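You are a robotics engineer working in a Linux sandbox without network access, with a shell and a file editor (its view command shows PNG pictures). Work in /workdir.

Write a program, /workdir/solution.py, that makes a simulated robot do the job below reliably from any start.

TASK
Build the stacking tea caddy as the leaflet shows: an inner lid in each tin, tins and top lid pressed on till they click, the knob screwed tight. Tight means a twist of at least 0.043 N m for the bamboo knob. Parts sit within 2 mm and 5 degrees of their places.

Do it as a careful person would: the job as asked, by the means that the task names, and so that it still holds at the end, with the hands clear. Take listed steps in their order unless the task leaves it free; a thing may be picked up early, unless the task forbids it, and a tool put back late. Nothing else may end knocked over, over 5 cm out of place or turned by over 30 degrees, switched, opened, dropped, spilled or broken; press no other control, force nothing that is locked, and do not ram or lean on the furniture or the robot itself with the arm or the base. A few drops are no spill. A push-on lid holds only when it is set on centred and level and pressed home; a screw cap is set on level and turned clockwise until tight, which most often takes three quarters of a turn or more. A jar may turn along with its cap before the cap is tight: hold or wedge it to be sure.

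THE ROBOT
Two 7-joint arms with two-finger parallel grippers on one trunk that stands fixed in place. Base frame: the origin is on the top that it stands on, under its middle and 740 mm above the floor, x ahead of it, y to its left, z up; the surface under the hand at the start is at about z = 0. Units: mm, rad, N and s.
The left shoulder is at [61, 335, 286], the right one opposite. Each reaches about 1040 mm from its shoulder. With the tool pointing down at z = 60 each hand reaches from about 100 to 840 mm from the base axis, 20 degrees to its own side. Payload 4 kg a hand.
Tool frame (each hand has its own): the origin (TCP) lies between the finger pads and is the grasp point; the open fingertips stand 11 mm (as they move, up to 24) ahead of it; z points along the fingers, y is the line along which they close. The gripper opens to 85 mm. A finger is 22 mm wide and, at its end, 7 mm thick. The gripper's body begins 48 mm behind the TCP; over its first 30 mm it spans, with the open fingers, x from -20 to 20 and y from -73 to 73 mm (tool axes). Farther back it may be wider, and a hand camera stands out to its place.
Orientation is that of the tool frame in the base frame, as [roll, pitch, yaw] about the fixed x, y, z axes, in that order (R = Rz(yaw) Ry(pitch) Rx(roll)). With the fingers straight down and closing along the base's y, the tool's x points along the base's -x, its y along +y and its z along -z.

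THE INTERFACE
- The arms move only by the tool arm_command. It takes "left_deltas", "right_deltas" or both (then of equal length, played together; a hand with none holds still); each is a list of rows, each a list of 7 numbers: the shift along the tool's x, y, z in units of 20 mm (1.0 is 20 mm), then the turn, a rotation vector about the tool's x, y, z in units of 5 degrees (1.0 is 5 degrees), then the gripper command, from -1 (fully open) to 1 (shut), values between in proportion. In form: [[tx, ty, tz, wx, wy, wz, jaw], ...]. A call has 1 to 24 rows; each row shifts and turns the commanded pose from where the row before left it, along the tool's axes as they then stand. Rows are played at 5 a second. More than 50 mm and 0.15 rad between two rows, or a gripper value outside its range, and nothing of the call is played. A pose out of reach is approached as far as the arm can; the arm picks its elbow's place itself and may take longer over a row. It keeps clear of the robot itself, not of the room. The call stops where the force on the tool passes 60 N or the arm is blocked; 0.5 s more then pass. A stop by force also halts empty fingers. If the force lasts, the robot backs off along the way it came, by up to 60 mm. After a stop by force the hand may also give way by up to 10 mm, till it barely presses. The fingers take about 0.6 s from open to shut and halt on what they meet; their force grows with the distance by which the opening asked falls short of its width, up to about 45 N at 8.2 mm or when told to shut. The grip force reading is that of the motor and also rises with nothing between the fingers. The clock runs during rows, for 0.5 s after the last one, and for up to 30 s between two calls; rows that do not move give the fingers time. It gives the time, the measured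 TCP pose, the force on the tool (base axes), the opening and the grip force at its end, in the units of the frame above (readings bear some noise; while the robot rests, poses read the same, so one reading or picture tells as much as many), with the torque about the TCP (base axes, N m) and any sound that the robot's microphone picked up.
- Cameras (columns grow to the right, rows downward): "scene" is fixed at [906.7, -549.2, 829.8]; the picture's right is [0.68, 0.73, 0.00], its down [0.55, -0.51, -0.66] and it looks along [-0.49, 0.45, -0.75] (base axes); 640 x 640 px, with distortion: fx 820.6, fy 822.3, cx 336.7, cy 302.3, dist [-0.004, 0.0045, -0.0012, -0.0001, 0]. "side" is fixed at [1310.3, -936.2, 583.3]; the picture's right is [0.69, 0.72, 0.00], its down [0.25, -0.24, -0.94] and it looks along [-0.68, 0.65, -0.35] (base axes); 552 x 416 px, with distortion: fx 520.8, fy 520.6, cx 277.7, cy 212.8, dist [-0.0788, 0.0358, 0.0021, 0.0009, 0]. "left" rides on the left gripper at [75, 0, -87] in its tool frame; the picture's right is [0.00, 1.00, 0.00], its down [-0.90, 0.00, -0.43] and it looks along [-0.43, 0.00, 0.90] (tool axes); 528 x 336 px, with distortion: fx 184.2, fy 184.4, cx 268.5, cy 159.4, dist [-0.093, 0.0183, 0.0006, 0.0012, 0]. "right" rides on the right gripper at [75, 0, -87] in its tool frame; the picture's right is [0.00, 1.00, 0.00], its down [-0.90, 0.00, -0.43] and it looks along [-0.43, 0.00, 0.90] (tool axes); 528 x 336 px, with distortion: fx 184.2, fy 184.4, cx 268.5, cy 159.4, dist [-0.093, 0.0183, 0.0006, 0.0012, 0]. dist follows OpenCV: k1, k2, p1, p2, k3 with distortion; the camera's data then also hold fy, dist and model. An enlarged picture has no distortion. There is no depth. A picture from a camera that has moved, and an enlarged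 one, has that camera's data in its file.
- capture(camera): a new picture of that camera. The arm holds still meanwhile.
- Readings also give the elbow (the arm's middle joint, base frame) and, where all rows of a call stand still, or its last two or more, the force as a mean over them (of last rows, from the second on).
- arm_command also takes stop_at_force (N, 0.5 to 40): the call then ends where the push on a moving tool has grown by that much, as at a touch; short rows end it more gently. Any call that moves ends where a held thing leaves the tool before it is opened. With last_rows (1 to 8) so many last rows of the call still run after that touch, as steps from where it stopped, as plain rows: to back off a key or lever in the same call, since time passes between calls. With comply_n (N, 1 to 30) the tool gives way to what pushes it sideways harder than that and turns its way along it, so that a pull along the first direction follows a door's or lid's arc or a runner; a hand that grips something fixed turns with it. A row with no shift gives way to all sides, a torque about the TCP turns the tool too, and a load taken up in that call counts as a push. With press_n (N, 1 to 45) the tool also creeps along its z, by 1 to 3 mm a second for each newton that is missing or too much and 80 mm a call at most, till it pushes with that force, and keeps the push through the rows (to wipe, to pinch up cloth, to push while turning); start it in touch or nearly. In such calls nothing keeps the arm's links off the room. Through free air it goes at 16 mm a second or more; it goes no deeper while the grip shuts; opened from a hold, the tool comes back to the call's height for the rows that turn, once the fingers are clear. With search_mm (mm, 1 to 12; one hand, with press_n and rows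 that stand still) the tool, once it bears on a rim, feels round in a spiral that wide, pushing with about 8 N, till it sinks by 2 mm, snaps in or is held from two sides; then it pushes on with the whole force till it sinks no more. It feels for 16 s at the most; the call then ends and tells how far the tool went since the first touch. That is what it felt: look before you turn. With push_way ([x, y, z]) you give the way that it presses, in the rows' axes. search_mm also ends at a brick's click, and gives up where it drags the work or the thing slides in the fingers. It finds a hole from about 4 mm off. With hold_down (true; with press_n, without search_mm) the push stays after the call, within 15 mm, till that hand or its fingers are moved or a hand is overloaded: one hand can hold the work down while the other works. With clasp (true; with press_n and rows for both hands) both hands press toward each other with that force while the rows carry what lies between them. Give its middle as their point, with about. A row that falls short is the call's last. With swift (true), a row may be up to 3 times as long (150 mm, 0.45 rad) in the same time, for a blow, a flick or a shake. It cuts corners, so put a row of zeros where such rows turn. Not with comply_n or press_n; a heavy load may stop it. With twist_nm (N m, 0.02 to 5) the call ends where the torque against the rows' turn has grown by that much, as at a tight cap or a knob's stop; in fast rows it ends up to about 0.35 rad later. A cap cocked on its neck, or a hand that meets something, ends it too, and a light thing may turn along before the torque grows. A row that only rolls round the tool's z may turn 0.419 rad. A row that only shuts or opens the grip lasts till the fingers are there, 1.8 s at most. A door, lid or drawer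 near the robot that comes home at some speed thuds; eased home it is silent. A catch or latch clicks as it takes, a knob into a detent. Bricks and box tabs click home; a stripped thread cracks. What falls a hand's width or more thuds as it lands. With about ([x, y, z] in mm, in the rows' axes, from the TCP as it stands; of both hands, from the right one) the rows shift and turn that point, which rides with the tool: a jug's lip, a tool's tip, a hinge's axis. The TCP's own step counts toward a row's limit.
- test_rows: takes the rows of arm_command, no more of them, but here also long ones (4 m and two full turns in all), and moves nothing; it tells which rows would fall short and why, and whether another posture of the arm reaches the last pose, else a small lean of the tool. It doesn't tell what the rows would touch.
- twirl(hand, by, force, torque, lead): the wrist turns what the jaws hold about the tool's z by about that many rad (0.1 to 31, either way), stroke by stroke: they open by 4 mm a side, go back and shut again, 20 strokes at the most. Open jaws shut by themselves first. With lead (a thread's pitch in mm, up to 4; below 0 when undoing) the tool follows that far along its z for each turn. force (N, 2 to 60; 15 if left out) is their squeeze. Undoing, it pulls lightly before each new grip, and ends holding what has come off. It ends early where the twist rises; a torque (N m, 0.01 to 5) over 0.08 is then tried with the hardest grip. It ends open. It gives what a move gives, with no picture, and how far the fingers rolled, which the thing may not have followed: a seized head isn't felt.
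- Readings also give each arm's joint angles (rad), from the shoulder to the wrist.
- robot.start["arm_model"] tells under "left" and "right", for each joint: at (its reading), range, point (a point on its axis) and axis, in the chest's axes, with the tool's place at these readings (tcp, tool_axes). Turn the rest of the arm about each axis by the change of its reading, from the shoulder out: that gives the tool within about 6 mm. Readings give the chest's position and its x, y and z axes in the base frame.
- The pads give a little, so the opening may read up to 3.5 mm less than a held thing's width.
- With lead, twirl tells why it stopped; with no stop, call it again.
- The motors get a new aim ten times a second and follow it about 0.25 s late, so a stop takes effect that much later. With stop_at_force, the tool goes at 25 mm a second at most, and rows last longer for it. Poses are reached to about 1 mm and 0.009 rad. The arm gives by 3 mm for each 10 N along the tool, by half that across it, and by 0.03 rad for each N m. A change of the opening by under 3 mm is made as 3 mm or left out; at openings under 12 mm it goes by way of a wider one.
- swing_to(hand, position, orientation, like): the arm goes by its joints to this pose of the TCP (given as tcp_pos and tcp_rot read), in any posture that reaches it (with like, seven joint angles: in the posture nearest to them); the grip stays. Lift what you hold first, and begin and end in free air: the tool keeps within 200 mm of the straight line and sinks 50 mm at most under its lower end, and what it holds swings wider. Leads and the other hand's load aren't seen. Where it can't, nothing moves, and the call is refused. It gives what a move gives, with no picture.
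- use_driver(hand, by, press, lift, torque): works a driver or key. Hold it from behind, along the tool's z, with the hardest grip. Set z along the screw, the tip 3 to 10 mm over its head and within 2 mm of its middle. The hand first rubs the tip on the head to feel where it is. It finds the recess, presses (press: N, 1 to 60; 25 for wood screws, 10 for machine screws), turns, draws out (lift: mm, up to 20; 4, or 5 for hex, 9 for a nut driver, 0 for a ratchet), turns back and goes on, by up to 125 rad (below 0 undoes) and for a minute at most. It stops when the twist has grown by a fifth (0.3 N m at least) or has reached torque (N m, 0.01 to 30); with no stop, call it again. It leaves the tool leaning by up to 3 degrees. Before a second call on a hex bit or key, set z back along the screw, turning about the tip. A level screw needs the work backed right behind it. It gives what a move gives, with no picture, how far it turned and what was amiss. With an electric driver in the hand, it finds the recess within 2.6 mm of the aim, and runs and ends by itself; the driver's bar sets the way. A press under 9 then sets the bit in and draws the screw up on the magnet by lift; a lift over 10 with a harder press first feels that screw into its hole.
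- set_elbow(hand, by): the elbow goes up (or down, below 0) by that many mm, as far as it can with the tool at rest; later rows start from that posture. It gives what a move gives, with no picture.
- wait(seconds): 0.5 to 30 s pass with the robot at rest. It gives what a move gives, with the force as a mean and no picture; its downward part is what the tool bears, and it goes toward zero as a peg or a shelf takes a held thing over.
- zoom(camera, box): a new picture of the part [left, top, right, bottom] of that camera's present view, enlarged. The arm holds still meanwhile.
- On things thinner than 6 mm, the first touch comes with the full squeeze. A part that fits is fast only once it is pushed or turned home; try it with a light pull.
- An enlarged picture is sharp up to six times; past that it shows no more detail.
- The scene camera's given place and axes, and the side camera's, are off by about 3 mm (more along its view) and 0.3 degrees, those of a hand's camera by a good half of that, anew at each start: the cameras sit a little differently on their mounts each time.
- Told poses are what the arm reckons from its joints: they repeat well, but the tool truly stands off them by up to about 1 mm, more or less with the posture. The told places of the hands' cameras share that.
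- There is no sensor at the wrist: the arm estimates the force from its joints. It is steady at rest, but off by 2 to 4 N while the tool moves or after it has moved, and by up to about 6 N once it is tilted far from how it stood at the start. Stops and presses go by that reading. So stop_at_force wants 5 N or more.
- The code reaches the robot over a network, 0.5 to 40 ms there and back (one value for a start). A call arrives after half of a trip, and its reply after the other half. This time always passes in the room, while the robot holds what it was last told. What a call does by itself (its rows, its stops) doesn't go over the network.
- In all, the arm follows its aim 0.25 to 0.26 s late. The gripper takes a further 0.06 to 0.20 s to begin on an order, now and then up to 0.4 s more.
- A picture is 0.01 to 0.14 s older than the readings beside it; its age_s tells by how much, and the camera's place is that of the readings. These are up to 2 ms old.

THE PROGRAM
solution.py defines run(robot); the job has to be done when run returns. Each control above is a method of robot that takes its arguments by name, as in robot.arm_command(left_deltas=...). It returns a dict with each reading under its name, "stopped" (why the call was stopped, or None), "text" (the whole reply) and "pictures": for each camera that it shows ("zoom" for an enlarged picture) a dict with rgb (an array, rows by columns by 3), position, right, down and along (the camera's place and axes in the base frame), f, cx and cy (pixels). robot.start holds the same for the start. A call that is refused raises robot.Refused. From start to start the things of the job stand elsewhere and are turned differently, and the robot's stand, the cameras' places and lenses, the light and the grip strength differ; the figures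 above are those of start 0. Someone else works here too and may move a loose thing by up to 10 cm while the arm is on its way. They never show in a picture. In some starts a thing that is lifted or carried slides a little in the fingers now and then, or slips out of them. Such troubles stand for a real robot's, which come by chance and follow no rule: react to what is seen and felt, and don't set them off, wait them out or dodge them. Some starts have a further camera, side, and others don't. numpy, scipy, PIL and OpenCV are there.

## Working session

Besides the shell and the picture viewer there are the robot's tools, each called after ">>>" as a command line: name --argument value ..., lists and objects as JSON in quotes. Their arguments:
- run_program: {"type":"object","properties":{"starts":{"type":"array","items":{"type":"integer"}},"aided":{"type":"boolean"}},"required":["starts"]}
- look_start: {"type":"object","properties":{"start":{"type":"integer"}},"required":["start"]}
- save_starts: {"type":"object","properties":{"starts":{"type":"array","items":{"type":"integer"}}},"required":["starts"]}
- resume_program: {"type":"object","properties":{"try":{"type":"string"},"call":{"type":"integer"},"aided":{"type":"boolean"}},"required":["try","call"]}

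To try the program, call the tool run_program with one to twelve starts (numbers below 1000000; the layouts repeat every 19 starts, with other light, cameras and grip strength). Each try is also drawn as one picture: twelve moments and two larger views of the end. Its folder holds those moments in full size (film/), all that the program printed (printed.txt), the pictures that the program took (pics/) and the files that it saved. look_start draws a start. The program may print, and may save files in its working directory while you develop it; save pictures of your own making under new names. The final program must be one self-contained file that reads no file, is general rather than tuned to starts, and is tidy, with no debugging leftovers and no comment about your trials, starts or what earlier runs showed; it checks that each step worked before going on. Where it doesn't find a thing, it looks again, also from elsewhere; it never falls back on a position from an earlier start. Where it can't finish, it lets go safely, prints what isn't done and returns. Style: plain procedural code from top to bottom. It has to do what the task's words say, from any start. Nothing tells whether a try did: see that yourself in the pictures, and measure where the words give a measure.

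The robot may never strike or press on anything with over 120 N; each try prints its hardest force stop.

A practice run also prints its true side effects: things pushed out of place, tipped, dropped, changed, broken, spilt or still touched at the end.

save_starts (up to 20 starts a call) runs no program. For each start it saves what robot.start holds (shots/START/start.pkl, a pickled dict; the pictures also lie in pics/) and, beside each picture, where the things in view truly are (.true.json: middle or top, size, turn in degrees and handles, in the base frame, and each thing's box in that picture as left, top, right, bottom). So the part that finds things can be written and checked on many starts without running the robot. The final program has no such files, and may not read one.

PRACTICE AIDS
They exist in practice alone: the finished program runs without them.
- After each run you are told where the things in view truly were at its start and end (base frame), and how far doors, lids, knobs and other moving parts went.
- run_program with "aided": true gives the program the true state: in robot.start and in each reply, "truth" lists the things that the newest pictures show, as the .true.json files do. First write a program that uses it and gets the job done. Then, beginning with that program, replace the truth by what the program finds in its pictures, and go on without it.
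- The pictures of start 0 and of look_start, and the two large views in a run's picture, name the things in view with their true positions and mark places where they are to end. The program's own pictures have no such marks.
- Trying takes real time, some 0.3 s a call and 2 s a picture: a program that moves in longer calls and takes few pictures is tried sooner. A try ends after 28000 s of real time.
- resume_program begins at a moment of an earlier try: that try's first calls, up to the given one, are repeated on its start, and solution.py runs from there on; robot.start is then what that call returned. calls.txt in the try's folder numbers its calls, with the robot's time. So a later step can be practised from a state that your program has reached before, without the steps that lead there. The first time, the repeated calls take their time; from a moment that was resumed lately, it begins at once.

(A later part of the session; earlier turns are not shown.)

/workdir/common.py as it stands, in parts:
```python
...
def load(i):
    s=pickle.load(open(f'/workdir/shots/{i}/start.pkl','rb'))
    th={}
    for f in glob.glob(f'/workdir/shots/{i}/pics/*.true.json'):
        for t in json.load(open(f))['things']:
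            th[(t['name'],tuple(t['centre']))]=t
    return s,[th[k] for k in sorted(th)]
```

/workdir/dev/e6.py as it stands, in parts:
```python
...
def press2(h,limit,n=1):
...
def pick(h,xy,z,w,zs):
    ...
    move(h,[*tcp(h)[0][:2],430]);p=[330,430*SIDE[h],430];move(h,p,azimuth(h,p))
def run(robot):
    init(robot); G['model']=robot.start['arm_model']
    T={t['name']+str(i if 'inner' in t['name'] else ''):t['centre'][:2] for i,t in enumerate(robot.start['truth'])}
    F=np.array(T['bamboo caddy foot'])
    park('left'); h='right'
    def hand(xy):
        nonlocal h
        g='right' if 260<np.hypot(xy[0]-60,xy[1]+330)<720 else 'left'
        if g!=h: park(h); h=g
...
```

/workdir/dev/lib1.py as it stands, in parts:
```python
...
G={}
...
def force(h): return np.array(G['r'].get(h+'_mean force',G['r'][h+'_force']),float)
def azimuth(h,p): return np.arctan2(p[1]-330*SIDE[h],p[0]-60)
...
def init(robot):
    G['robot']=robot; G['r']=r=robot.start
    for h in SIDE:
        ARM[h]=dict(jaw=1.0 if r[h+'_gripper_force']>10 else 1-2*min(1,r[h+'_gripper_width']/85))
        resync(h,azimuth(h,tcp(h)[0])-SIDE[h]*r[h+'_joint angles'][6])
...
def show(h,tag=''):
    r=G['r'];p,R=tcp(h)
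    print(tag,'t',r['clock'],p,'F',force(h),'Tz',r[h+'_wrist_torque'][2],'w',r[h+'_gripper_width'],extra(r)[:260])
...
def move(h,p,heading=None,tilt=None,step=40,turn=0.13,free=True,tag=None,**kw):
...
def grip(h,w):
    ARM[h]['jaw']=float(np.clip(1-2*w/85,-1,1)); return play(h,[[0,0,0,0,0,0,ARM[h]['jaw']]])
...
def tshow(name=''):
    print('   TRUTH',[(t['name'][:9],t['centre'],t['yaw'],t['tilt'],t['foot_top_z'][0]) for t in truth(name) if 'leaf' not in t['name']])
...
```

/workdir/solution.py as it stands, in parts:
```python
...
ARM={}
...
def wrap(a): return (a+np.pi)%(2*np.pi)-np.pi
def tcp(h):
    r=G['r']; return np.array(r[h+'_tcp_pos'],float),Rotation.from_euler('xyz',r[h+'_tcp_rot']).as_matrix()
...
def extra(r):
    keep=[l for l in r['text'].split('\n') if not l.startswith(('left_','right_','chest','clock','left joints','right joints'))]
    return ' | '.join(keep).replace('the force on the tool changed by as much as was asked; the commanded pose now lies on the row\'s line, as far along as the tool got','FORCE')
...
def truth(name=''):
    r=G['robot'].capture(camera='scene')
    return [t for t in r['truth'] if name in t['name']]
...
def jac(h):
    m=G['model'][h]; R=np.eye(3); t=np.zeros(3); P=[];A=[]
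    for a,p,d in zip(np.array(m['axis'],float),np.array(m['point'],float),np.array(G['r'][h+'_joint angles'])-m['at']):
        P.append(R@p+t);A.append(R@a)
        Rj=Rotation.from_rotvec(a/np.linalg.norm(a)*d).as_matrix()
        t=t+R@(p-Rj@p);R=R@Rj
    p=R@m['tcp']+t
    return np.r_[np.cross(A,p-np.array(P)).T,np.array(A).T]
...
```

```bash
cd /workdir; cut -c1-170 runs/014_start0/printed.txt | head -75
```

```text
lift 56.9
touch err [ 1.5 -0.2  7.8] t 26.6 [471.5 -50.2  65.8] F [-1.2  0.1  2.9] Tz 0.0 w 56.9 stopped in row 6 (right hand): FORCE
   C [ 0.47 -0.02  0.08 -0.02  0.53  0.07  0.08  0.07  0.44]
   press [-1.58 -0.15 -1.68] [471.3 -50.4  65.7] [ 0.5 -0.2  4.4] [0.08, -0.02, 0.04] 
   press [-1.75 -0.49 -3.42] [471.3 -50.4  65.7] [ 0.2 -0.5  6.4] [0.08, -0.02, 0.04] 
   press [-2.01 -0.82 -5.18] [471.3 -50.5  65.7] [0.6 0.  9.6] [0.06, 0.01, 0.05] 
   press [-2.15 -1.09 -6.8 ] [471.3 -50.5  65.6] [-0.3 -0.5 13.5] [0.03, 0.03, 0.04] 
   press [-2.55 -1.51 -8.59] [471.3 -50.5  65.6] [ 0.1  0.  16.4] [0.02, 0.07, 0.05] 
   press [ -2.84  -1.78 -10.33] [471.3 -50.5  65.6] [-0.4 -0.6 18.8] [0.01, 0.09, 0.04] 
   press [ -3.26  -2.23 -11.83] [471.3 -50.5  65.3] [ 0.1 -0.1 21.5] [0.02, 0.07, 0.08] 
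   press [ -3.65  -2.43 -12.78] [471.4 -50.6  64.5] [-0.7 -0.4 23. ] [-0.01, 0.04, 0.11] 
   press [ -4.16  -2.82 -14.18] [471.4 -50.6  64.1] [ 0.   0.1 25.1] [-0.02, 0.06, 0.07] 
   press [ -4.17  -3.35 -14.93] [471.1 -50.3  63.1] [-1.  -0.7 27.4] [0.0, 0.07, 0.1] heard: snap
   ease [-3.37 -2.66 -9.  ] [471.1 -50.3  63.1] [ 1.4  0.6 16.3] 
   ease [-2.33 -1.93 -5.35] [471.1 -50.3  63.1] [2.  1.3 9.1] 
   ease [-1.06 -0.63 -1.21] [471.1 -50.6  63.1] [0.5 1.5 3.3] 
open t 38.0 [469.9 -50.8  61.5] F [-0.47  1.02  2.46] Tz -0.06 w 85.3 
lift 13.0
touch err [ 0.7  0.1 14.3] t 49.6 [470.7 -49.9 108.3] F [-1.3  1.3 -0.3] Tz -0.06 w 13.0 stopped in row 4 (right hand): FORCE
lift 56.5
touch err [0.  0.6 7.2] t 66.4 [470.  -49.4 113.2] F [-0.8  0.   2.4] Tz 0.09 w 56.5 stopped in row 7 (right hand): FORCE
   C [ 0.47 -0.03  0.07 -0.03  0.52  0.06  0.07  0.06  0.44]
   press [-0.27 -0.92 -1.83] [469.8 -49.6 113.2] [-0.3 -0.5  3.5] [0.0, -0.08, 0.08] 
   press [-0.63 -1.23 -3.62] [469.8 -49.7 113.2] [-0.5 -0.7  5.6] [-0.03, -0.08, 0.08] 
   press [-0.94 -1.59 -5.33] [469.7 -49.8 113.1] [-0.2 -0.1  8.4] [-0.06, -0.05, 0.09] 
   press [-1.38 -1.78 -7.01] [469.8 -49.9 113. ] [-0.9 -0.7 11.9] [-0.08, -0.04, 0.09] 
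   press [-1.81 -2.43 -8.74] [469.7 -49.7 112.9] [-0.8 -0.2 15. ] [-0.03, -0.04, 0.09] 
   press [-2.31 -2.64 -9.54] [469.7 -49.8 111.9] [-0.7  0.2 15.4] [-0.08, -0.09, 0.02] heard: snap
   ease [-1.87 -2.18 -6.17] [469.6 -49.7 111.9] [1.5 0.1 9.4] 
   ease [-1.21 -1.87 -4.03] [469.7 -49.7 111.9] [0.2 0.4 6.2] 
   ease [-0.02 -0.66 -1.47] [469.  -50.4 112.1] [-0.3  0.3  2. ] 
open t 73.9 [469.  -50.3 110.2] F [-0.28  0.63  2.16] Tz 0.08 w 85.3 
lift 13.0
touch err [ 0.6 -0.6 16.1] t 99.0 [470.6 -50.6 158.1] F [-0.3 -0.3  2.9] Tz 0.17 w 13.0 stopped in row 4 (left hand): FORCE
lift 56.9
touch err [0.6 0.  8. ] t 127.0 [470.6 -50.  162. ] F [-0.9 -0.1  3.4] Tz 0.04 w 56.9 stopped in row 6 (right hand): FORCE
   C [ 0.47 -0.03  0.07 -0.03  0.51  0.06  0.07  0.06  0.45]
   press [-1.15 -0.6  -1.86] [470.7 -49.9 162. ] [-1.  -1.3  5.1] [0.01, 0.0, 0.04] 
   press [-1.58 -1.11 -3.65] [470.6 -50.  161.9] [-0.8 -1.   8.3] [0.03, 0.05, 0.07] 
   press [-1.85 -1.54 -5.52] [470.4 -50.1 161.9] [-0.4 -0.5  9.7] [0.03, 0.03, 0.06] 
   press [-2.32 -1.91 -7.25] [470.5 -50.1 161.8] [-0.8 -0.9 13.1] [0.01, 0.08, 0.06] 
   press [-2.7  -2.31 -9.02] [470.4 -50.2 161.7] [-0.8 -0.9 16.4] [0.04, 0.05, 0.04] 
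   press [ -2.98  -2.6  -10.78] [470.2 -50.4 161.6] [-0.3 -0.4 19.3] [0.05, 0.0, 0.02] 
   press [ -3.02  -3.65 -11.61] [469.9 -49.7 160.6] [-0.2  0.2 19.8] [0.05, -0.1, 0.03] heard: snap
   ease [-2.52 -3.01 -7.15] [470.  -49.7 160.6] [ 0.2  0.2 12.5] 
   ease [-1.95 -2.59 -4.32] [469.9 -49.7 160.6] [0.9 0.8 8.8] 
   ease [-0.81 -1.45 -0.3 ] [469.6 -50.1 160.6] [1.1 0.9 2.6] 
open t 135.4 [469.3 -50.9 160.1] F [0.11 1.46 2.59] Tz 0.0 w 85.3 
lift 13.0
touch err [ 0.3 -0.1 10. ] t 150.6 [470.3 -50.1 200. ] F [-0.2  2.2  2.5] Tz 0.06 w 13.0 stopped in row 6 (right hand): FORCE
lift 56.9
touch err [-0.4 -0.3  7.7] t 168.0 [469.6 -50.3 189.7] F [-0.3  1.4  1.7] Tz -0.05 w 56.9 stopped in row 7 (right hand): FORCE
   C [ 0.47 -0.04  0.06 -0.04  0.51  0.06  0.06  0.06  0.45]
   press [ 0.08 -0.2  -1.84] [469.6 -50.2 189.7] [-0.5 -1.1  3.5] [-0.33, 0.19, -0.05] 
   press [-0.08 -0.54 -3.61] [469.4 -50.4 189.6] [-0.1 -0.5  6.5] [-0.37, 0.2, -0.04] 
   press [-0.44 -0.92 -5.44] [469.5 -50.4 189.6] [-0.3 -0.6  8.3] [-0.39, 0.2, -0.05] 
   press [-0.86 -1.41 -7.18] [469.6 -50.3 189.5] [-0.8 -1.2 11.6] [-0.39, 0.24, -0.05] 
   press [-1.2  -1.98 -9.06] [469.5 -50.3 189.5] [-0.8 -1.  14.8] [-0.37, 0.24, -0.04] 
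   press [ -1.75  -2.39 -10.74] [469.6 -50.4 189.3] [-1.  -0.8 17.8] [-0.38, 0.16, -0.01] 
   press [ -2.16  -2.83 -12.31] [469.5 -50.4 189. ] [-0.4 -0.1 20.5] [-0.35, 0.1, 0.01] 
   press [ -2.52  -2.88 -13.54] [469.5 -50.6 188.4] [-0.5 -0.2 21.3] [-0.32, 0.06, 0.03] 
   press [ -2.9   -2.85 -13.58] [469.5 -50.9 186.6] [-0.1  0.9 22.5] [-0.25, -0.04, 0.09] 
   press [ -3.2   -2.99 -14.36] [469.5 -50.7 185.6] [-0.6  0.3 23.4] [-0.28, 0.03, -0.01] 
   press [ -3.22  -3.3  -15.99] [469.1 -50.5 185.4] [ 0.5 -0.2 25.6] [-0.2, 0.08, -0.01] 
   press [ -3.53  -3.7  -17.48] [469.3 -50.4 185.1] [-0.8 -0.6 28.9] [-0.15, 0.12, 0.02] 
   press [ -3.88  -3.88 -19.34] [469.2 -50.6 185.1] [-0.6 -0.2 30.5] [-0.16, 0.15, 0.02] 
   press [ -4.4   -4.25 -21.08] [469.3 -50.5 185. ] [-1.4 -0.7 34.1] [-0.18, 0.17, 0.02] 
   press [ -4.72  -4.75 -22.87] [469.  -50.4 184.9] [-0.1 -1.1 36.9] [-0.19, 0.19, -0.02] 
   press [ -4.97  -5.11 -24.52] [469.  -50.6 184.7] [-0.8  0.  39.5] [-0.15, 0.22, -0.05] 
   press [ -5.34  -5.41 -25.86] [468.9 -50.5 184.2] [-0.1 -0.8 41.7] [-0.24, 0.15, -0.02] 
   press [ -5.5   -5.67 -27.3 ] [468.8 -50.7 183.8] [-0.4  0.7 43.2] [-0.21, 0.17, -0.07] 
   press [ -5.78  -5.77 -29.11] [468.7 -50.6 183.8] [ 0.1 -0.2 46.5] [-0.19, 0.17, -0.06] 
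   ease [ -4.5   -4.45 -18.58] [468.9 -50.7 183.8] [ 0.7  1.1 29.6] 
   ease [ -3.52  -3.31 -11.92] [469.  -50.7 183.9] [ 1.   1.1 18.9] 
   ease [-1.29 -1.15 -3.99] [468.2 -51.5 184.6] [1.5 1.6 4.8] 
```

```bash
cd /workdir; tail -22 runs/014_start0/calls.txt | cut -c1-150; grep -n "twirl" -A12 runs/00[7-9]_start0/solution.py | head -5; for d in 007 008 009 010; do echo == $d; cut -c1-330 runs/${d}_start0/printed.txt | tail -8; done
```

```text
148 178.2 s arm_command
149 178.9 s arm_command
150 179.7 s arm_command
151 180.4 s arm_command
152 181.1 s arm_command
153 181.8 s arm_command
154 182.6 s arm_command
155 183.3 s arm_command
156 184.0 s arm_command
157 185.4 s arm_command
158 186.5 s arm_command
159 187.2 s arm_command
160 189.1 s arm_command
161 191.4 s arm_command
162 191.4 s capture
163 192.2 s arm_command
164 193.1 s arm_command
165 194.4 s arm_command
166 196.9 s arm_command
167 200.2 s arm_command
168 201.7 s arm_command
169 201.8 s capture
runs/007_start0/solution.py:74:        S['r']=robot.twirl(hand=h,by=3.0,force=15,torque=0.06,lead=1.0); show(h,'twirl'); print(extra(S['r']))
runs/007_start0/solution.py-75-        tshow('bamboo');tshow('top')
runs/007_start0/solution.py-76-    zoom_at('side',[470,-50,205],40)
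--
runs/008_start0/solution.py:92:        S['r']=robot.twirl(hand=h,by=12.0,force=15,torque=0.06,lead=1.0); show(h,'twirl'); show('left')
== 007
twirl t 250.1 [471.5 -49.2 222.7] F [0.0, 1.1, 0.6] Tz -0.07 w 40.7 0.1 fingers rolled: 3.002 | strokes: 3
fingers rolled: 3.002 | strokes: 3
   TRUTH [('bamboo kn', [471.0, -50.0, 206.0], 54.0, 0, [193.0, 218.0]), ('bamboo ca', [471.0, -50.0, 19.0], -2.0, 0, [6.0, 31.0])]
   TRUTH [('top lid', [471.0, -50.0, 183.0], 160.0, 0, [166.0, 199.0])]
twirl t 274.3 [470.6 -49.4 222. ] F [0.2, 1.3, 0.5] Tz -0.07 w 40.7 0.0 fingers rolled: 3.002 | strokes: 3
fingers rolled: 3.002 | strokes: 3
   TRUTH [('bamboo kn', [471.0, -49.0, 205.0], -118.0, 0, [193.0, 218.0]), ('bamboo ca', [471.0, -49.0, 19.0], -3.0, 0, [6.0, 31.0])]
   TRUTH [('top lid', [471.0, -49.0, 183.0], 112.0, 0, [166.0, 199.0])]
== 008
twirl t 382.0 [470.  -49.5 223.6] F [-0.1, 0.3, 1.3] Tz -0.04 w 41.0 0.1 fingers rolled: 12.008 | strokes: 6
 t 382.0 [431.5  46.9 220.8] F [-0.8, -1.2, 4.2] Tz 0.22 w 0.0 34.5 fingers rolled: 12.008 | strokes: 6
   TRUTH [('bamboo kn', [469.0, -51.0, 204.0], -35.0, 0, [192.0, 217.0])]
   TRUTH [('top lid', [469.0, -51.0, 184.0], -9.0, 0, [168.0, 201.0])]
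twirl t 442.0 [471.9 -49.8 223.7] F [-0.4, 1.6, 0.6] Tz -0.01 w 41.0 0.0 fingers rolled: 12.008 | strokes: 6
 t 442.0 [431.5  46.8 220.9] F [-0.7, -1.4, 4.4] Tz 0.22 w 0.0 34.8 fingers rolled: 12.008 | strokes: 6
   TRUTH [('bamboo kn', [469.0, -50.0, 203.0], -3.0, 0, [191.0, 216.0])]
   TRUTH [('top lid', [469.0, -50.0, 184.0], 56.0, 0, [168.0, 201.0])]
== 009
back t 172.5 [471.4 -48.7 224.2] F [-1.1, 1.2, 1.3] Tz -0.13 w 40.0 0.1 
[-0.04, 0.981, -1.473, 1.408, 0.972, 1.585, 2.525]
grip 0 t 173.6 [471.4 -48.6 224.1] F [-2.0, 2.1, 1.7] Tz -0.13 w 27.7 44.7 
turn t 174.4 [471.6 -48.8 224.1] F [-1.2, 1.7, 2.7] Tz -0.09 w 27.7 44.7 stopped in row 1 (right hand): the torque grew by the amount asked; the commanded pose is now the measured one
 t 174.4 [464.8 -46.8 179.4] F [2.2, -3.0, 5.1] Tz 0.24 w 56.9 44.9 stopped in row 1 (right hand): the torque grew by the amount asked; the commanded pose is now the measured one
[-0.04, 0.976, -1.464, 1.408, 0.962, 1.576, 2.51]
   TRUTH [('bamboo kn', [472.0, -48.0, 209.0], -167.0, 0, [196.0, 222.0])]
   TRUTH [('top lid', [472.0, -48.0, 184.0], -81.0, 1, [167.0, 201.0])]
== 010
turn t 342.1 [498.8   4.4  30.4] F [2.1, 0.7, 5.7] Tz -0.12 w 0.0 22.9 hardest press of base, trunk or arm so far: 61 N | stops so far: 2
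        left [0.05, 0.34, 0.13] [-0.3, 0.0, 3.3] j7 -0.01 [([598.0, -190.0, 28.0], 59.0), ([617.0, -204.0, 25.0], -125.0)]
turn t 344.1 [497.8   6.2  30.5] F [-0.2, 1.0, 7.9] Tz 0.0 w 0.0 22.7 hardest press of base, trunk or arm so far: 61 N | stops so far: 2
        left [0.05, 0.32, 0.12] [-0.3, 0.0, 3.2] j7 -0.834 [([598.0, -190.0, 28.0], 59.0), ([617.0, -204.0, 25.0], -125.0)]
turn t 346.2 [498.8   6.2  30.8] F [2.1, 3.9, 8.0] Tz 0.06 w 0.0 22.9 hardest press of base, trunk or arm so far: 61 N | stops so far: 2
        left [0.04, 0.33, 0.11] [-0.3, 0.1, 3.2] j7 -1.632 [([598.0, -190.0, 28.0], 59.0), ([617.0, -204.0, 25.0], -125.0)]
turn t 348.2 [498.7   4.5  30.6] F [2.6, 1.8, 5.1] Tz -0.09 w 0.0 23.1 hardest press of base, trunk or arm so far: 61 N | stops so far: 2
        left [0.04, 0.33, 0.11] [-0.2, 0.1, 3.2] j7 -2.41 [([598.0, -190.0, 28.0], 59.0), ([617.0, -204.0, 25.0], -125.0)]
```

```bash
cd /workdir; python3 - <<'EOF'
s=open('dev/e6.py').read()
open('dev/lib2.py','w').write(open('dev/lib1.py').read()+s[:s.index('def run(robot)')])
EOF
cat > dev/e7.py <<'EOF'
def run(robot):
    init(robot); G['model']=pickle.load(open('/workdir/shots/0/start.pkl','rb'))['arm_model'] if 'arm_model' not in robot.start else robot.start['arm_model']
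    h='right'; F=[469.2,-50.8]; G['k']=3
    grip(h,24)
    move(h,[*F,220]); G['f0']=force(h); show(h,'over')
    move(h,[*F,205],step=3,tag='touch',stop_at_force=6)
    press2(h,52)
    move(h,[*F,260]); tshow('top')
    top=199; hd=azimuth(h,F)
    pick(h,[535,-141],30,60,top+70)
    move(h,[*F,top+70],hd+2.4)
    move(h,[*F,top+37],tag='over'); G['f0']=force(h)
    move(h,[*F,top+14],step=3,tag='touch',stop_at_force=6)
    tshow('bamboo')
EOF
cat dev/lib2.py dev/e7.py > solution.py
```

```text
(no output)
```

>>> resume_program --try "014_start0" --call 158 --aided true

```text
start 0: the program ran to its end; ended at 218 s after 28 calls; force stops 0; side effects: caddy knob is still touched; picture: runs/015_start0/film.png
truly, at the start (base frame, mm): inner lid middle [345.0, -71.0, 8.0], turned -67.0 degrees; inner lid middle [224.0, -218.0, 8.0], turned 43.0 degrees; inner lid middle [482.0, 96.0, 8.0], turned 34.0 degrees; green stacking tin middle [697.0, -74.0, 29.0], turned 17.0 degrees; red stacking tin middle [352.0, 36.0, 29.0], turned 36.0 degrees; blue stacking tin middle [162.0, 111.0, 29.0], turned 9.0 degrees; top lid middle [602.0, -255.0, 17.0], turned -81.0 degrees; bamboo knob middle [535.0, -141.0, 13.0], turned -171.0 degrees; leaflet middle [443.0, 280.0, 133.0], turned -7.0 degrees; bamboo caddy foot middle [470.0, -50.0, 19.0], turned 0.0 degrees
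truly, at the end (base frame, mm): inner lid middle [469.0, -51.0, 81.0], turned -73.0 degrees; inner lid middle [469.0, -51.0, 129.0], turned 73.0 degrees; inner lid middle [469.0, -51.0, 177.0], turned 22.0 degrees; green stacking tin middle [469.0, -51.0, 51.0], turned 29.0 degrees; red stacking tin middle [469.0, -51.0, 99.0], turned 19.0 degrees; blue stacking tin middle [469.0, -51.0, 147.0], turned -34.0 degrees; top lid middle [469.0, -51.0, 183.0], turned -54.0 degrees; bamboo knob middle [469.0, -51.0, 208.0], turned -22.0 degrees; bamboo caddy foot middle [469.0, -51.0, 19.0], turned 1.0 degrees; leaflet middle [443.0, 280.0, 133.0], turned -7.0 degrees
over t 188.8 [468.9 -50.7 220.1] F [-0.5  1.8  1.3] Tz -0.11 w 24.1 
touch err [0.  0.2 9.9] t 190.2 [469.2 -50.6 214.9] F [-0.7  1.6  3.1] Tz 0.04 w 24.1 stopped in row 5 (right hand): FORCE
   C [ 0.47 -0.05  0.06 -0.05  0.51  0.05  0.06  0.05  0.46]
   press [-0.38 -0.56 -1.73] [469.3 -50.5 214.8] [-0.2 -0.4  4.2] [-0.27, 0.02, 0.04] 
   press [-0.45 -0.59 -3.48] [469.1 -50.8 214.7] [0.4 0.3 5.7] [-0.28, 0.03, 0.02] 
   press [-0.57 -0.71 -5.17] [469.1 -50.8 214.6] [0.2 0.2 8.8] [-0.3, 0.04, 0.02] 
   press [-0.95 -1.17 -6.88] [469.3 -50.5 214.5] [-0.3 -0.3 12.3] [-0.31, 0.11, 0.01] 
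   press [-1.25 -1.26 -8.12] [469.3 -50.7 213.9] [-0.1  0.  15.4] [-0.29, 0.14, 0.03] 
   press [-1.6  -1.56 -9.95] [469.4 -50.6 213.9] [-0.2 -0.2 16.9] [-0.28, 0.16, 0.01] 
   press [ -1.88  -1.72 -11.68] [469.4 -50.7 213.8] [-0.1 -0.4 19.8] [-0.24, 0.22, 0.0] 
   press [ -1.72  -2.25 -12.52] [469.  -50.5 212.8] [-0.9 -0.8 21.4] [-0.25, 0.24, 0.04] heard: snap
   ease [-1.24 -1.81 -7.9 ] [468.9 -50.6 213. ] [ 0.4 -0.3 13.7] 
   ease [-0.64 -1.26 -4.88] [468.8 -50.9 213.1] [1.4 0.5 8.5] 
   ease [ 0.02 -0.91 -1.15] [469.  -50.7 213.3] [1.  0.6 2.3] 
   TRUTH [('top lid', [469.0, -51.0, 183.0], -54.0, 0, 166.0)]
lift 27.4
over err [-0.2 -0.1 -0.2] t 215.7 [469.  -50.9 235.8] F [-0.8  1.1  1.1] Tz 0.02 w 27.4 
touch err [ 0.2 -0.2 12.1] t 217.5 [469.4 -51.  225.1] F [-0.2  0.5  2.1] Tz 0.11 w 27.4 stopped in row 7 (right hand): FORCE
   TRUTH [('bamboo kn', [469.0, -51.0, 208.0], -22.0, 0, 195.0), ('bamboo ca', [469.0, -51.0, 19.0], 1.0, 0, 6.0)]
```

```bash
cd /workdir; tail -3 runs/015_start0/calls.txt; cat > dev/e8.py <<'EOF'
def yaws():
    T=truth(); d={t['name']:t for t in T}
    return [(n[:9],d[n]['yaw'],d[n]['foot_top_z'][0]) for n in ('bamboo knob','top lid','green stacking tin','bamboo caddy foot') if n in d]
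def run(robot):
    init(robot)
    h='right'; F=[469.2,-50.8]; a=ARM[h]; hd=azimuth(h,F)
    print(a['heading']-hd)
    z=tcp(h)[0][2]
    for s in range(7):
        zc=z-4
        move(h,[*F,zc],free=False); show(h,'pressed')
        r=move(h,[*F,zc-0.8],hd-2.4,turn=0.3,free=False); show(h,'turned'); print('    ',yaws())
        z=tcp(h)[0][2]
        move(h,[*F,z],free=False)
        grip(h,40)
        move(h,[*F,z],hd+2.4,turn=0.4,free=False)
        grip(h,0)
EOF
cat dev/lib2.py dev/e8.py > solution.py
```

```text
184 215.7 s arm_command
185 217.5 s arm_command
186 217.5 s capture
```

>>> resume_program --try "015_start0" --call 186 --aided true

```text
start 0: the program crashed; ended at 298 s after 44 calls; force stops 0; side effects: caddy knob is still touched; picture: runs/016_start0/film.png
truly, at the start (base frame, mm): inner lid middle [345.0, -71.0, 8.0], turned -67.0 degrees; inner lid middle [224.0, -218.0, 8.0], turned 43.0 degrees; inner lid middle [482.0, 96.0, 8.0], turned 34.0 degrees; green stacking tin middle [697.0, -74.0, 29.0], turned 17.0 degrees; red stacking tin middle [352.0, 36.0, 29.0], turned 36.0 degrees; blue stacking tin middle [162.0, 111.0, 29.0], turned 9.0 degrees; top lid middle [602.0, -255.0, 17.0], turned -81.0 degrees; bamboo knob middle [535.0, -141.0, 13.0], turned -171.0 degrees; leaflet middle [443.0, 280.0, 133.0], turned -7.0 degrees; bamboo caddy foot middle [470.0, -50.0, 19.0], turned 0.0 degrees
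truly, at the end (base frame, mm): green stacking tin middle [470.0, -50.0, 52.0], turned 18.0 degrees; red stacking tin middle [471.0, -50.0, 100.0], turned 8.0 degrees; blue stacking tin middle [472.0, -50.0, 148.0], turned -45.0 degrees; top lid middle [473.0, -50.0, 184.0], turned -65.0 degrees; bamboo knob middle [473.0, -50.0, 204.0], turned -126.0 degrees; bamboo caddy foot middle [469.0, -50.0, 19.0], turned -7.0 degrees; leaflet middle [443.0, 280.0, 133.0], turned -7.0 degrees
 -51.3 224.2] F [-0.6  0.8  5.7] Tz -0.08 w 27.4 
     [('bamboo kn', -122.0, 193.0), ('top lid', -58.0, 166.0), ('green sta', 25.0, 22.0), ('bamboo ca', -3.0, 6.0)]
pressed t 256.0 [469.4 -50.6 226.8] F [-0.2 -0.4  8.3] Tz -0.09 w 27.7 
turned t 260.4 [469.6 -50.2 226.3] F [-0.2  2.4  7.2] Tz 0.01 w 27.7 
     [('bamboo kn', -36.0, 192.0), ('top lid', -58.0, 166.0), ('green sta', 25.0, 22.0), ('bamboo ca', -3.0, 6.0)]
pressed t 268.5 [469.2 -50.2 230.2] F [ 0.1 -0.3  8.2] Tz -0.04 w 28.1 
turned t 273.0 [469.  -50.  229.2] F [-0.4  2.1  7.3] Tz -0.07 w 28.1 
     [('bamboo kn', 50.0, 192.0), ('top lid', -58.0, 166.0), ('green sta', 25.0, 22.0), ('bamboo ca', -3.0, 6.0)]
pressed t 280.9 [469.6 -50.4 233.6] F [-0.9 -0.2  7. ] Tz 0.02 w 28.1 
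turned t 285.4 [470.1 -50.  232.8] F [0.5 3.7 7.3] Tz -0.1 w 28.1 
     [('bamboo kn', 136.0, 191.0), ('top lid', -61.0, 166.0), ('green sta', 22.0, 22.0), ('bamboo ca', -6.0, 6.0)]
pressed t 293.2 [469.1 -50.1 241.2] F [-1.5  0.9 13.9] Tz -0.02 w 0.0 
Traceback (most recent call last):
  File "solution.py", line 144, in run
    r=move(h,[*F,zc-0.8],hd-2.4,turn=0.3,free=False); show(h,'turned'); print('    ',yaws())
  File "solution.py", line 55, in move
    if 'stop_at_force' not in kw and 'twist_nm' not in kw: raise Trouble(r['text'])
                                                           ^^^^^^^^^^^^^^^^^^^^^^^^
<run_path>.Trouble: clock: 298.3
left_tcp_pos: [331.9, 429.5, 429.4]
left_tcp_rot: [-3.14, -0.002, 0.351]
left_force: [0.2, -2.5, 1.6]
left_wrist_torque: [0.33, -0.04, -0.01]
left_gripper_width: 30.2
left_gripper_force: 0.0
left_joint angles: [-0.141, -0.063, 0.194, 1.529, 0.014, 1.674, -0.014]
left_elbow: [34.0, 332.2, 706.0]
right_tcp_pos: [470.4, -50.9, 240.8]
right_tcp_rot: [-3.135, 0.007, -1.794]
right_force: [-0.6, 0.6, 2.4]
right_wrist_torque: [-0.08, -0.01, -0.01]
right_gripper_width: 0.0
right_gripper_force: 33.2
right_joint angles: [1.299, 0.827, 1.419, 1.459, -0.822, 1.529, -1.707]
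right_elbow: [155.0, -30.0, 566.0]
right joints allow a turn about the tool's z of: [1.571, -5.411]
chest position: [-0.1, -0.0, 285.8]
chest axes: [[1.0, 0.0, 0.0], [0.0, 1.0, 0.0], [0.0, 0.0, 1.0]]
stopped in row 16 (right hand): the held thing left the tool; the commanded pose is now the measured one
```

```bash
cd /workdir; cat > dev/e8.py <<'EOF'
def yaws():
    T=truth(); d={t['name']:t for t in T}
    return [(n[:9],d[n]['yaw'],d[n]['foot_top_z'][0]) for n in ('bamboo knob','top lid','green stacking tin','bamboo caddy foot') if n in d]
def run(robot):
    init(robot)
    h='right'; F=[469.2,-50.8]; a=ARM[h]; hd=azimuth(h,F)
    z=tcp(h)[0][2]
    for s in range(10):
        move(h,[*F,z-3],free=False)
        if s<6:
            r=move(h,[*F,z-3.8],hd-2.4,turn=0.3,free=False); show(h,'turned'); print('    ',yaws(),r[h+'_elbow'])
        else:
            for k in range(6):
                r=move(h,[*F,z-3],a['heading']-0.8,turn=0.15,free=False); show(h,'turned'); print('    ',yaws())
        z-=0.76 if s<7 else 0
        move(h,[*F,z],free=False)
        grip(h,40)
        r=move(h,[*F,z],hd+2.4,turn=0.3,free=False); show(h,'back')
        grip(h,0); show(h,'shut')
EOF
cat dev/lib2.py dev/e8.py > solution.py
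```

```text
(no output)
```

>>> resume_program --try "015_start0" --call 186 --aided true

```text
start 0: the program ran to its end; ended at 369 s after 110 calls; force stops 0; side effects: caddy knob is still touched; picture: runs/017_start0/film.png
truly, at the start (base frame, mm): inner lid middle [345.0, -71.0, 8.0], turned -67.0 degrees; inner lid middle [224.0, -218.0, 8.0], turned 43.0 degrees; inner lid middle [482.0, 96.0, 8.0], turned 34.0 degrees; green stacking tin middle [697.0, -74.0, 29.0], turned 17.0 degrees; red stacking tin middle [352.0, 36.0, 29.0], turned 36.0 degrees; blue stacking tin middle [162.0, 111.0, 29.0], turned 9.0 degrees; top lid middle [602.0, -255.0, 17.0], turned -81.0 degrees; bamboo knob middle [535.0, -141.0, 13.0], turned -171.0 degrees; leaflet middle [443.0, 280.0, 133.0], turned -7.0 degrees; bamboo caddy foot middle [470.0, -50.0, 19.0], turned 0.0 degrees
truly, at the end (base frame, mm): green stacking tin middle [469.0, -50.0, 51.0], turned -130.0 degrees; red stacking tin middle [469.0, -50.0, 99.0], turned -160.0 degrees; blue stacking tin middle [469.0, -50.0, 147.0], turned 126.0 degrees; top lid middle [469.0, -50.0, 183.0], turned 79.0 degrees; bamboo knob middle [469.0, -51.0, 202.0], turned 111.0 degrees; bamboo caddy foot middle [469.0, -50.0, 19.0], turned -142.0 degrees; leaflet middle [443.0, 280.0, 133.0], turned -7.0 degrees
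7.7 
turned t 333.8 [470.1 -50.8 224.6] F [-0.2  0.5  8.3] Tz -0.06 w 27.7 
     [('bamboo kn', -107.0, 189.0), ('top lid', -139.0, 166.0), ('green sta', -50.0, 22.0), ('bamboo ca', -77.0, 6.0)]
turned t 335.6 [469.  -49.9 224.3] F [0.2 1.7 5.5] Tz 0.12 w 27.7 
     [('bamboo kn', -153.0, 189.0), ('top lid', 176.0, 166.0), ('green sta', -90.0, 22.0), ('bamboo ca', -116.0, 6.0)]
turned t 337.3 [468.6 -49.9 224.3] F [0.2 0.  5.9] Tz 0.27 w 27.7 
     [('bamboo kn', 162.0, 189.0), ('top lid', 130.0, 166.0), ('green sta', -131.0, 22.0), ('bamboo ca', -155.0, 6.0)]
turned t 339.1 [469.3 -50.3 224.3] F [-0.5  1.5  4.8] Tz 0.06 w 27.7 
     [('bamboo kn', 116.0, 189.0), ('top lid', 84.0, 166.0), ('green sta', -172.0, 22.0), ('bamboo ca', 165.0, 6.0)]
turned t 340.9 [469.4 -50.3 224.3] F [-0.6  0.3  5.1] Tz 0.03 w 27.7 
     [('bamboo kn', 71.0, 189.0), ('top lid', 39.0, 166.0), ('green sta', 148.0, 22.0), ('bamboo ca', 126.0, 6.0)]
turned t 342.7 [469.1 -50.4 224.4] F [-0.4 -0.2  5.3] Tz -0.01 w 27.7 
     [('bamboo kn', 25.0, 189.0), ('top lid', -6.0, 166.0), ('green sta', 109.0, 22.0), ('bamboo ca', 88.0, 6.0)]
back t 349.3 [469.3 -50.4 224.1] F [0.  1.3 1.9] Tz 0.04 w 40.0 
shut t 350.2 [469.1 -50.4 224.1] F [0.15 1.36 2.1 ] Tz -0.02 w 28.1 
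turned t 352.7 [468.5 -50.3 223.8] F [0.3 1.4 5.9] Tz 0.05 w 28.1 
     [('bamboo kn', -20.0, 189.0), ('top lid', -52.0, 166.0), ('green sta', 67.0, 22.0), ('bamboo ca', 48.0, 6.0)]
turned t 354.4 [469.  -50.4 223.8] F [1.3 1.7 6. ] Tz 0.11 w 28.1 
     [('bamboo kn', -66.0, 189.0), ('top lid', -98.0, 166.0), ('green sta', 27.0, 22.0), ('bamboo ca', 9.0, 6.0)]
turned t 356.2 [468.9 -50.6 223.9] F [1.5 0.5 6.7] Tz -0.04 w 28.1 
     [('bamboo kn', -112.0, 189.0), ('top lid', -143.0, 166.0), ('green sta', -11.0, 22.0), ('bamboo ca', -27.0, 6.0)]
turned t 358.0 [468.9 -50.7 223.8] F [0.3 1.2 6.6] Tz 0.0 w 28.1 
     [('bamboo kn', -157.0, 189.0), ('top lid', 171.0, 166.0), ('green sta', -49.0, 22.0), ('bamboo ca', -63.0, 6.0)]
turned t 359.9 [469.4 -50.1 224. ] F [0.1 0.  7.2] Tz 0.08 w 28.1 
     [('bamboo kn', 157.0, 189.0), ('top lid', 125.0, 166.0), ('green sta', -89.0, 22.0), ('bamboo ca', -102.0, 6.0)]
turned t 361.6 [469.2 -50.  224. ] F [-1.3  0.1  5.9] Tz 0.09 w 28.1 
     [('bamboo kn', 111.0, 189.0), ('top lid', 79.0, 166.0), ('green sta', -130.0, 22.0), ('bamboo ca', -141.0, 6.0)]
back t 368.2 [469.1 -50.2 223.7] F [0.2 0.7 1.1] Tz -0.02 w 40.3 
shut t 369.4 [469.2 -50.5 224.7] F [0.29 1.17 1.69] Tz -0.04 w 28.1
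```

```bash
cd /workdir; cut -c1-150 runs/017_start0/printed.txt | sed "s/'bamboo kn', //;s/'top lid', //;s/'green sta', //;s/'bamboo ca', //" | head -90
```

```text
turned t 222.9 [469.3 -50.5 224.8] F [-0.3  1.9  2.9] Tz 0.06 w 27.4 
     [(64.0, 195.0), (-58.0, 166.0), (25.0, 22.0), (-4.0, 6.0)] [158.1, -52.1, 586.1]
back t 229.5 [468.8 -51.  225. ] F [-0.4  2.2  2.4] Tz -0.08 w 40.0 
shut t 230.4 [468.8 -50.9 224.9] F [-0.44  2.28  2.51] Tz -0.07 w 27.4 
turned t 235.6 [469.6 -51.6 224. ] F [0.1 1.2 4.5] Tz -0.17 w 27.4 
     [(149.0, 194.0), (-59.0, 166.0), (24.0, 22.0), (-4.0, 6.0)] [155.9, -14.2, 546.0]
back t 242.0 [469.1 -50.8 224.9] F [-0.2  0.4  0.3] Tz -0.11 w 40.0 
shut t 243.2 [468.9 -50.5 224.9] F [-0.2   0.4   0.36] Tz -0.12 w 27.7 
turned t 248.3 [469.5 -51.3 224.1] F [1.  0.5 4.4] Tz -0.18 w 27.7 
     [(-125.0, 193.0), (-60.0, 166.0), (23.0, 22.0), (-5.0, 6.0)] [155.2, -14.1, 546.9]
back t 254.4 [469.2 -51.4 225.9] F [-1.   0.8  1.7] Tz -0.06 w 40.3 
shut t 255.5 [468.9 -50.9 225.4] F [-0.92  1.18  1.44] Tz -0.09 w 28.1 
turned t 260.7 [469.7 -50.8 224.4] F [0.  1.3 5.5] Tz 0.08 w 28.1 
     [(-40.0, 192.0), (-61.0, 166.0), (21.0, 22.0), (-7.0, 6.0)] [156.1, -19.0, 552.9]
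back t 267.0 [468.8 -50.9 224.7] F [0.8 0.4 0.4] Tz 0.02 w 39.6 
shut t 268.1 [468.6 -50.4 225.1] F [0.85 0.5  0.62] Tz -0.03 w 28.1 
turned t 273.4 [469.6 -50.7 224.3] F [0.7 0.8 4.6] Tz -0.06 w 28.1 
     [(45.0, 192.0), (-63.0, 166.0), (20.0, 22.0), (-8.0, 6.0)] [156.0, -35.9, 570.8]
back t 279.7 [469.1 -50.8 225. ] F [0.4 0.2 0.3] Tz -0.07 w 40.0 
shut t 280.6 [469.  -50.5 225.2] F [0.22 0.43 0.18] Tz -0.03 w 27.7 
turned t 285.8 [469.9 -50.6 224.5] F [-0.5  2.1  6.1] Tz -0.03 w 27.7 
     [(129.0, 191.0), (-64.0, 166.0), (18.0, 22.0), (-10.0, 6.0)] [158.0, -43.0, 577.1]
back t 292.0 [469.4 -51.3 225.6] F [-0.3  2.   0.4] Tz 0.02 w 40.3 
shut t 293.2 [468.6 -50.5 225.2] F [0.08 1.93 0.36] Tz -0.06 w 27.4 
turned t 295.6 [468.9 -49.6 225.1] F [0.5 1.8 6. ] Tz 0.01 w 27.4 
     [(83.0, 191.0), (-65.0, 166.0), (18.0, 22.0), (-10.0, 6.0)]
turned t 297.4 [469.4 -49.8 225.2] F [1.4 2.2 6.5] Tz 0.06 w 27.4 
     [(37.0, 191.0), (-65.0, 166.0), (18.0, 22.0), (-10.0, 6.0)]
turned t 299.2 [469.8 -50.1 225.1] F [0.4 2.6 5.5] Tz 0.04 w 27.4 
     [(-9.0, 191.0), (-65.0, 166.0), (18.0, 22.0), (-10.0, 6.0)]
turned t 300.9 [470.4 -50.2 224.9] F [0.3 1.  5.1] Tz -0.01 w 27.4 
     [(-55.0, 190.0), (-65.0, 166.0), (18.0, 22.0), (-10.0, 6.0)]
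turned t 302.7 [470.  -50.9 224.5] F [0.2 0.  6.4] Tz -0.04 w 27.4 
     [(-101.0, 190.0), (-64.0, 166.0), (18.0, 22.0), (-10.0, 6.0)]
turned t 304.5 [469.6 -50.8 224.3] F [-0.6  0.2  3.3] Tz -0.04 w 27.4 
     [(-147.0, 190.0), (-64.0, 166.0), (19.0, 22.0), (-10.0, 6.0)]
back t 311.1 [469.  -50.5 224.2] F [0.8 2.  1. ] Tz 0.05 w 39.6 
shut t 312.1 [469.1 -50.4 224.1] F [0.92 2.3  1.46] Tz 0.06 w 27.4 
turned t 314.5 [469.2 -49.9 224.1] F [0.7 2.4 5.8] Tz 0.03 w 27.4 
     [(167.0, 190.0), (-64.0, 166.0), (19.0, 22.0), (-10.0, 6.0)]
turned t 316.3 [469.6 -49.8 224. ] F [1.  2.1 6.2] Tz 0.0 w 27.4 
     [(122.0, 190.0), (-64.0, 166.0), (18.0, 22.0), (-10.0, 6.0)]
turned t 318.1 [470.  -49.9 223.8] F [0.7 1.  5.7] Tz 0.06 w 27.4 
     [(76.0, 190.0), (-64.0, 166.0), (18.0, 22.0), (-10.0, 6.0)]
turned t 319.8 [469.8 -50.9 223.8] F [1.2 1.  4.4] Tz -0.03 w 27.4 
     [(30.0, 190.0), (-65.0, 166.0), (18.0, 22.0), (-10.0, 6.0)]
turned t 321.6 [469.7 -51.  223.6] F [-0.1 -0.7  3.9] Tz -0.14 w 27.4 
     [(-16.0, 190.0), (-65.0, 166.0), (18.0, 22.0), (-10.0, 6.0)]
turned t 323.4 [469.4 -50.2 223.5] F [-1.1  0.8  4.3] Tz -0.03 w 27.4 
     [(-61.0, 189.0), (-93.0, 166.0), (-9.0, 22.0), (-37.0, 6.0)]
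back t 330.2 [469.  -51.2 224.2] F [0.  0.6 0.7] Tz 0.04 w 40.0 
shut t 331.3 [469.1 -50.2 224.4] F [-0.42  1.05  0.95] Tz 0.05 w 27.7 
turned t 333.8 [470.1 -50.8 224.6] F [-0.2  0.5  8.3] Tz -0.06 w 27.7 
     [(-107.0, 189.0), (-139.0, 166.0), (-50.0, 22.0), (-77.0, 6.0)]
turned t 335.6 [469.  -49.9 224.3] F [0.2 1.7 5.5] Tz 0.12 w 27.7 
     [(-153.0, 189.0), (176.0, 166.0), (-90.0, 22.0), (-116.0, 6.0)]
turned t 337.3 [468.6 -49.9 224.3] F [0.2 0.  5.9] Tz 0.27 w 27.7 
     [(162.0, 189.0), (130.0, 166.0), (-131.0, 22.0), (-155.0, 6.0)]
turned t 339.1 [469.3 -50.3 224.3] F [-0.5  1.5  4.8] Tz 0.06 w 27.7 
     [(116.0, 189.0), (84.0, 166.0), (-172.0, 22.0), (165.0, 6.0)]
turned t 340.9 [469.4 -50.3 224.3] F [-0.6  0.3  5.1] Tz 0.03 w 27.7 
     [(71.0, 189.0), (39.0, 166.0), (148.0, 22.0), (126.0, 6.0)]
turned t 342.7 [469.1 -50.4 224.4] F [-0.4 -0.2  5.3] Tz -0.01 w 27.7 
     [(25.0, 189.0), (-6.0, 166.0), (109.0, 22.0), (88.0, 6.0)]
back t 349.3 [469.3 -50.4 224.1] F [0.  1.3 1.9] Tz 0.04 w 40.0 
shut t 350.2 [469.1 -50.4 224.1] F [0.15 1.36 2.1 ] Tz -0.02 w 28.1 
turned t 352.7 [468.5 -50.3 223.8] F [0.3 1.4 5.9] Tz 0.05 w 28.1 
     [(-20.0, 189.0), (-52.0, 166.0), (67.0, 22.0), (48.0, 6.0)]
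turned t 354.4 [469.  -50.4 223.8] F [1.3 1.7 6. ] Tz 0.11 w 28.1 
     [(-66.0, 189.0), (-98.0, 166.0), (27.0, 22.0), (9.0, 6.0)]
turned t 356.2 [468.9 -50.6 223.9] F [1.5 0.5 6.7] Tz -0.04 w 28.1 
     [(-112.0, 189.0), (-143.0, 166.0), (-11.0, 22.0), (-27.0, 6.0)]
turned t 358.0 [468.9 -50.7 223.8] F [0.3 1.2 6.6] Tz 0.0 w 28.1 
     [(-157.0, 189.0), (171.0, 166.0), (-49.0, 22.0), (-63.0, 6.0)]
turned t 359.9 [469.4 -50.1 224. ] F [0.1 0.  7.2] Tz 0.08 w 28.1 
     [(157.0, 189.0), (125.0, 166.0), (-89.0, 22.0), (-102.0, 6.0)]
turned t 361.6 [469.2 -50.  224. ] F [-1.3  0.1  5.9] Tz 0.09 w 28.1 
     [(111.0, 189.0), (79.0, 166.0), (-130.0, 22.0), (-141.0, 6.0)]
back t 368.2 [469.1 -50.2 223.7] F [0.2 0.7 1.1] Tz -0.02 w 40.3 
shut t 369.4 [469.2 -50.5 224.7] F [0.29 1.17 1.69] Tz -0.04 w 28.1 
```

```bash
cd /workdir; tail -1 runs/017_start0/calls.txt; cat > dev/e9.py <<'EOF'
def yaws():
    T=truth(); d={t['name']:t for t in T}
    y=[d[n]['yaw'] if n in d else np.nan for n in ('bamboo knob','top lid','blue stacking tin','red stacking tin','green stacking tin','bamboo caddy foot')]
    return np.round(np.degrees(wrap(np.radians(np.r_[-np.diff(y),y[-1]])))),d['bamboo knob']['foot_top_z'][0]
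def run(robot):
    init(robot); G['model']=pickle.load(open('/workdir/shots/0/start.pkl','rb'))['arm_model']
    h='right'; F=np.array([469.2,-50.4,224]); a=ARM[h]; hd=azimuth(h,F)
    J=jac(h)[:3]/1000; C=J@np.diag([1/2000.]*4+[1/500.]*3)@J.T*1000+np.diag([.15,.15,.3])
    print(yaws())
    for P in (0,5,10,15,20,25):
        p=F-C@[0,0,P*1.3]
        move(h,p,free=False); T=[]
        for k in range(12):
            r=move(h,p,a['heading']-0.12,turn=0.15,free=False); T.append(r[h+'_wrist_torque'][2])
            if extra(r): print(extra(r))
        show(h,'P %d'%P); print('   ',yaws(),np.array(T),np.mean(T[2:]).round(3))
        move(h,F,free=False)
        grip(h,40); move(h,F,a['heading']+1.44,turn=0.15,free=False); grip(h,0)
EOF
cat dev/lib2.py dev/e9.py > solution.py
```

```text
296 369.4 s arm_command
```

>>> resume_program --try "017_start0" --call 296 --aided true

```text
start 0: the program ran to its end; ended at 460 s after 109 calls; force stops 0; side effects: caddy knob is still touched; picture: runs/018_start0/film.png
truly, at the start (base frame, mm): inner lid middle [345.0, -71.0, 8.0], turned -67.0 degrees; inner lid middle [224.0, -218.0, 8.0], turned 43.0 degrees; inner lid middle [482.0, 96.0, 8.0], turned 34.0 degrees; green stacking tin middle [697.0, -74.0, 29.0], turned 17.0 degrees; red stacking tin middle [352.0, 36.0, 29.0], turned 36.0 degrees; blue stacking tin middle [162.0, 111.0, 29.0], turned 9.0 degrees; top lid middle [602.0, -255.0, 17.0], turned -81.0 degrees; bamboo knob middle [535.0, -141.0, 13.0], turned -171.0 degrees; leaflet middle [443.0, 280.0, 133.0], turned -7.0 degrees; bamboo caddy foot middle [470.0, -50.0, 19.0], turned 0.0 degrees
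truly, at the end (base frame, mm): green stacking tin middle [469.0, -51.0, 51.0], turned 44.0 degrees; red stacking tin middle [469.0, -51.0, 99.0], turned -68.0 degrees; blue stacking tin middle [469.0, -51.0, 147.0], turned 125.0 degrees; top lid middle [469.0, -51.0, 183.0], turned -46.0 degrees; bamboo knob middle [469.0, -51.0, 202.0], turned -15.0 degrees; bamboo caddy foot middle [469.0, -50.0, 19.0], turned 50.0 degrees; leaflet middle [443.0, 280.0, 133.0], turned -7.0 degrees
(array([  32.,  -47.,  -74.,  -30.,   12., -142.]), 189.0)
P 0 t 378.9 [469.2 -50.2 224.6] F [0.2 0.  3.8] Tz -0.05 w 28.1 
    (array([ 31., -52., -77., -34.,   9., 151.]), 189.0) [ 0.03  0.06  0.07 -0.08 -0.08  0.07  0.05 -0.03 -0.02 -0.02 -0.05 -0.05] -0.014
P 5 t 393.9 [469.4 -50.1 223.5] F [0.4 2.  5.8] Tz 0.12 w 27.7 
    (array([ 31., -63., -86., -41.,   2., 103.]), 189.0) [ 0.03 -0.03  0.14 -0.07  0.1   0.06  0.12 -0.06  0.03 -0.08  0.05  0.12] 0.041
heard: pop
heard: snap
P 10 t 409.3 [469.  -50.4 223.8] F [ 0.7 -0.6 10.3] Tz 0.18 w 26.6 
    (array([  31.,  -83., -102.,  -55.,   -3.,   76.]), 189.0) [ 0.09  0.13  0.04  0.05  0.05 -0.09 -0.06 -0.04  0.06  0.    0.02  0.18] 0.021
P 15 t 424.1 [469.1 -49.7 223.5] F [-0.5 -0.5 15.2] Tz -0.04 w 27.7 
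    (array([  31., -108., -121.,  -72.,   -4.,   56.]), 189.0) [ 0.05 -0.01  0.06  0.07  0.03  0.02  0.15  0.05  0.03  0.    0.13 -0.04] 0.05
P 20 t 439.3 [469.2 -49.8 223.9] F [ 0.   0.2 20.3] Tz -0.12 w 28.1 
    (array([  32., -140., -144.,  -93.,   -5.,   52.]), 189.0) [-0.03 -0.06 -0.03  0.08  0.    0.1  -0.15  0.07  0.05 -0.07 -0.01 -0.12] -0.008
P 25 t 454.5 [468.6 -50.  223.5] F [-0.8 -0.1 25.8] Tz 0.08 w 27.4 
    (array([  32., -172., -166., -113.,   -5.,   50.]), 189.0) [ 0.09 -0.06 -0.07  0.03  0.1  -0.01  0.02 -0.1   0.07 -0.09 -0.08  0.08] -0.005
```

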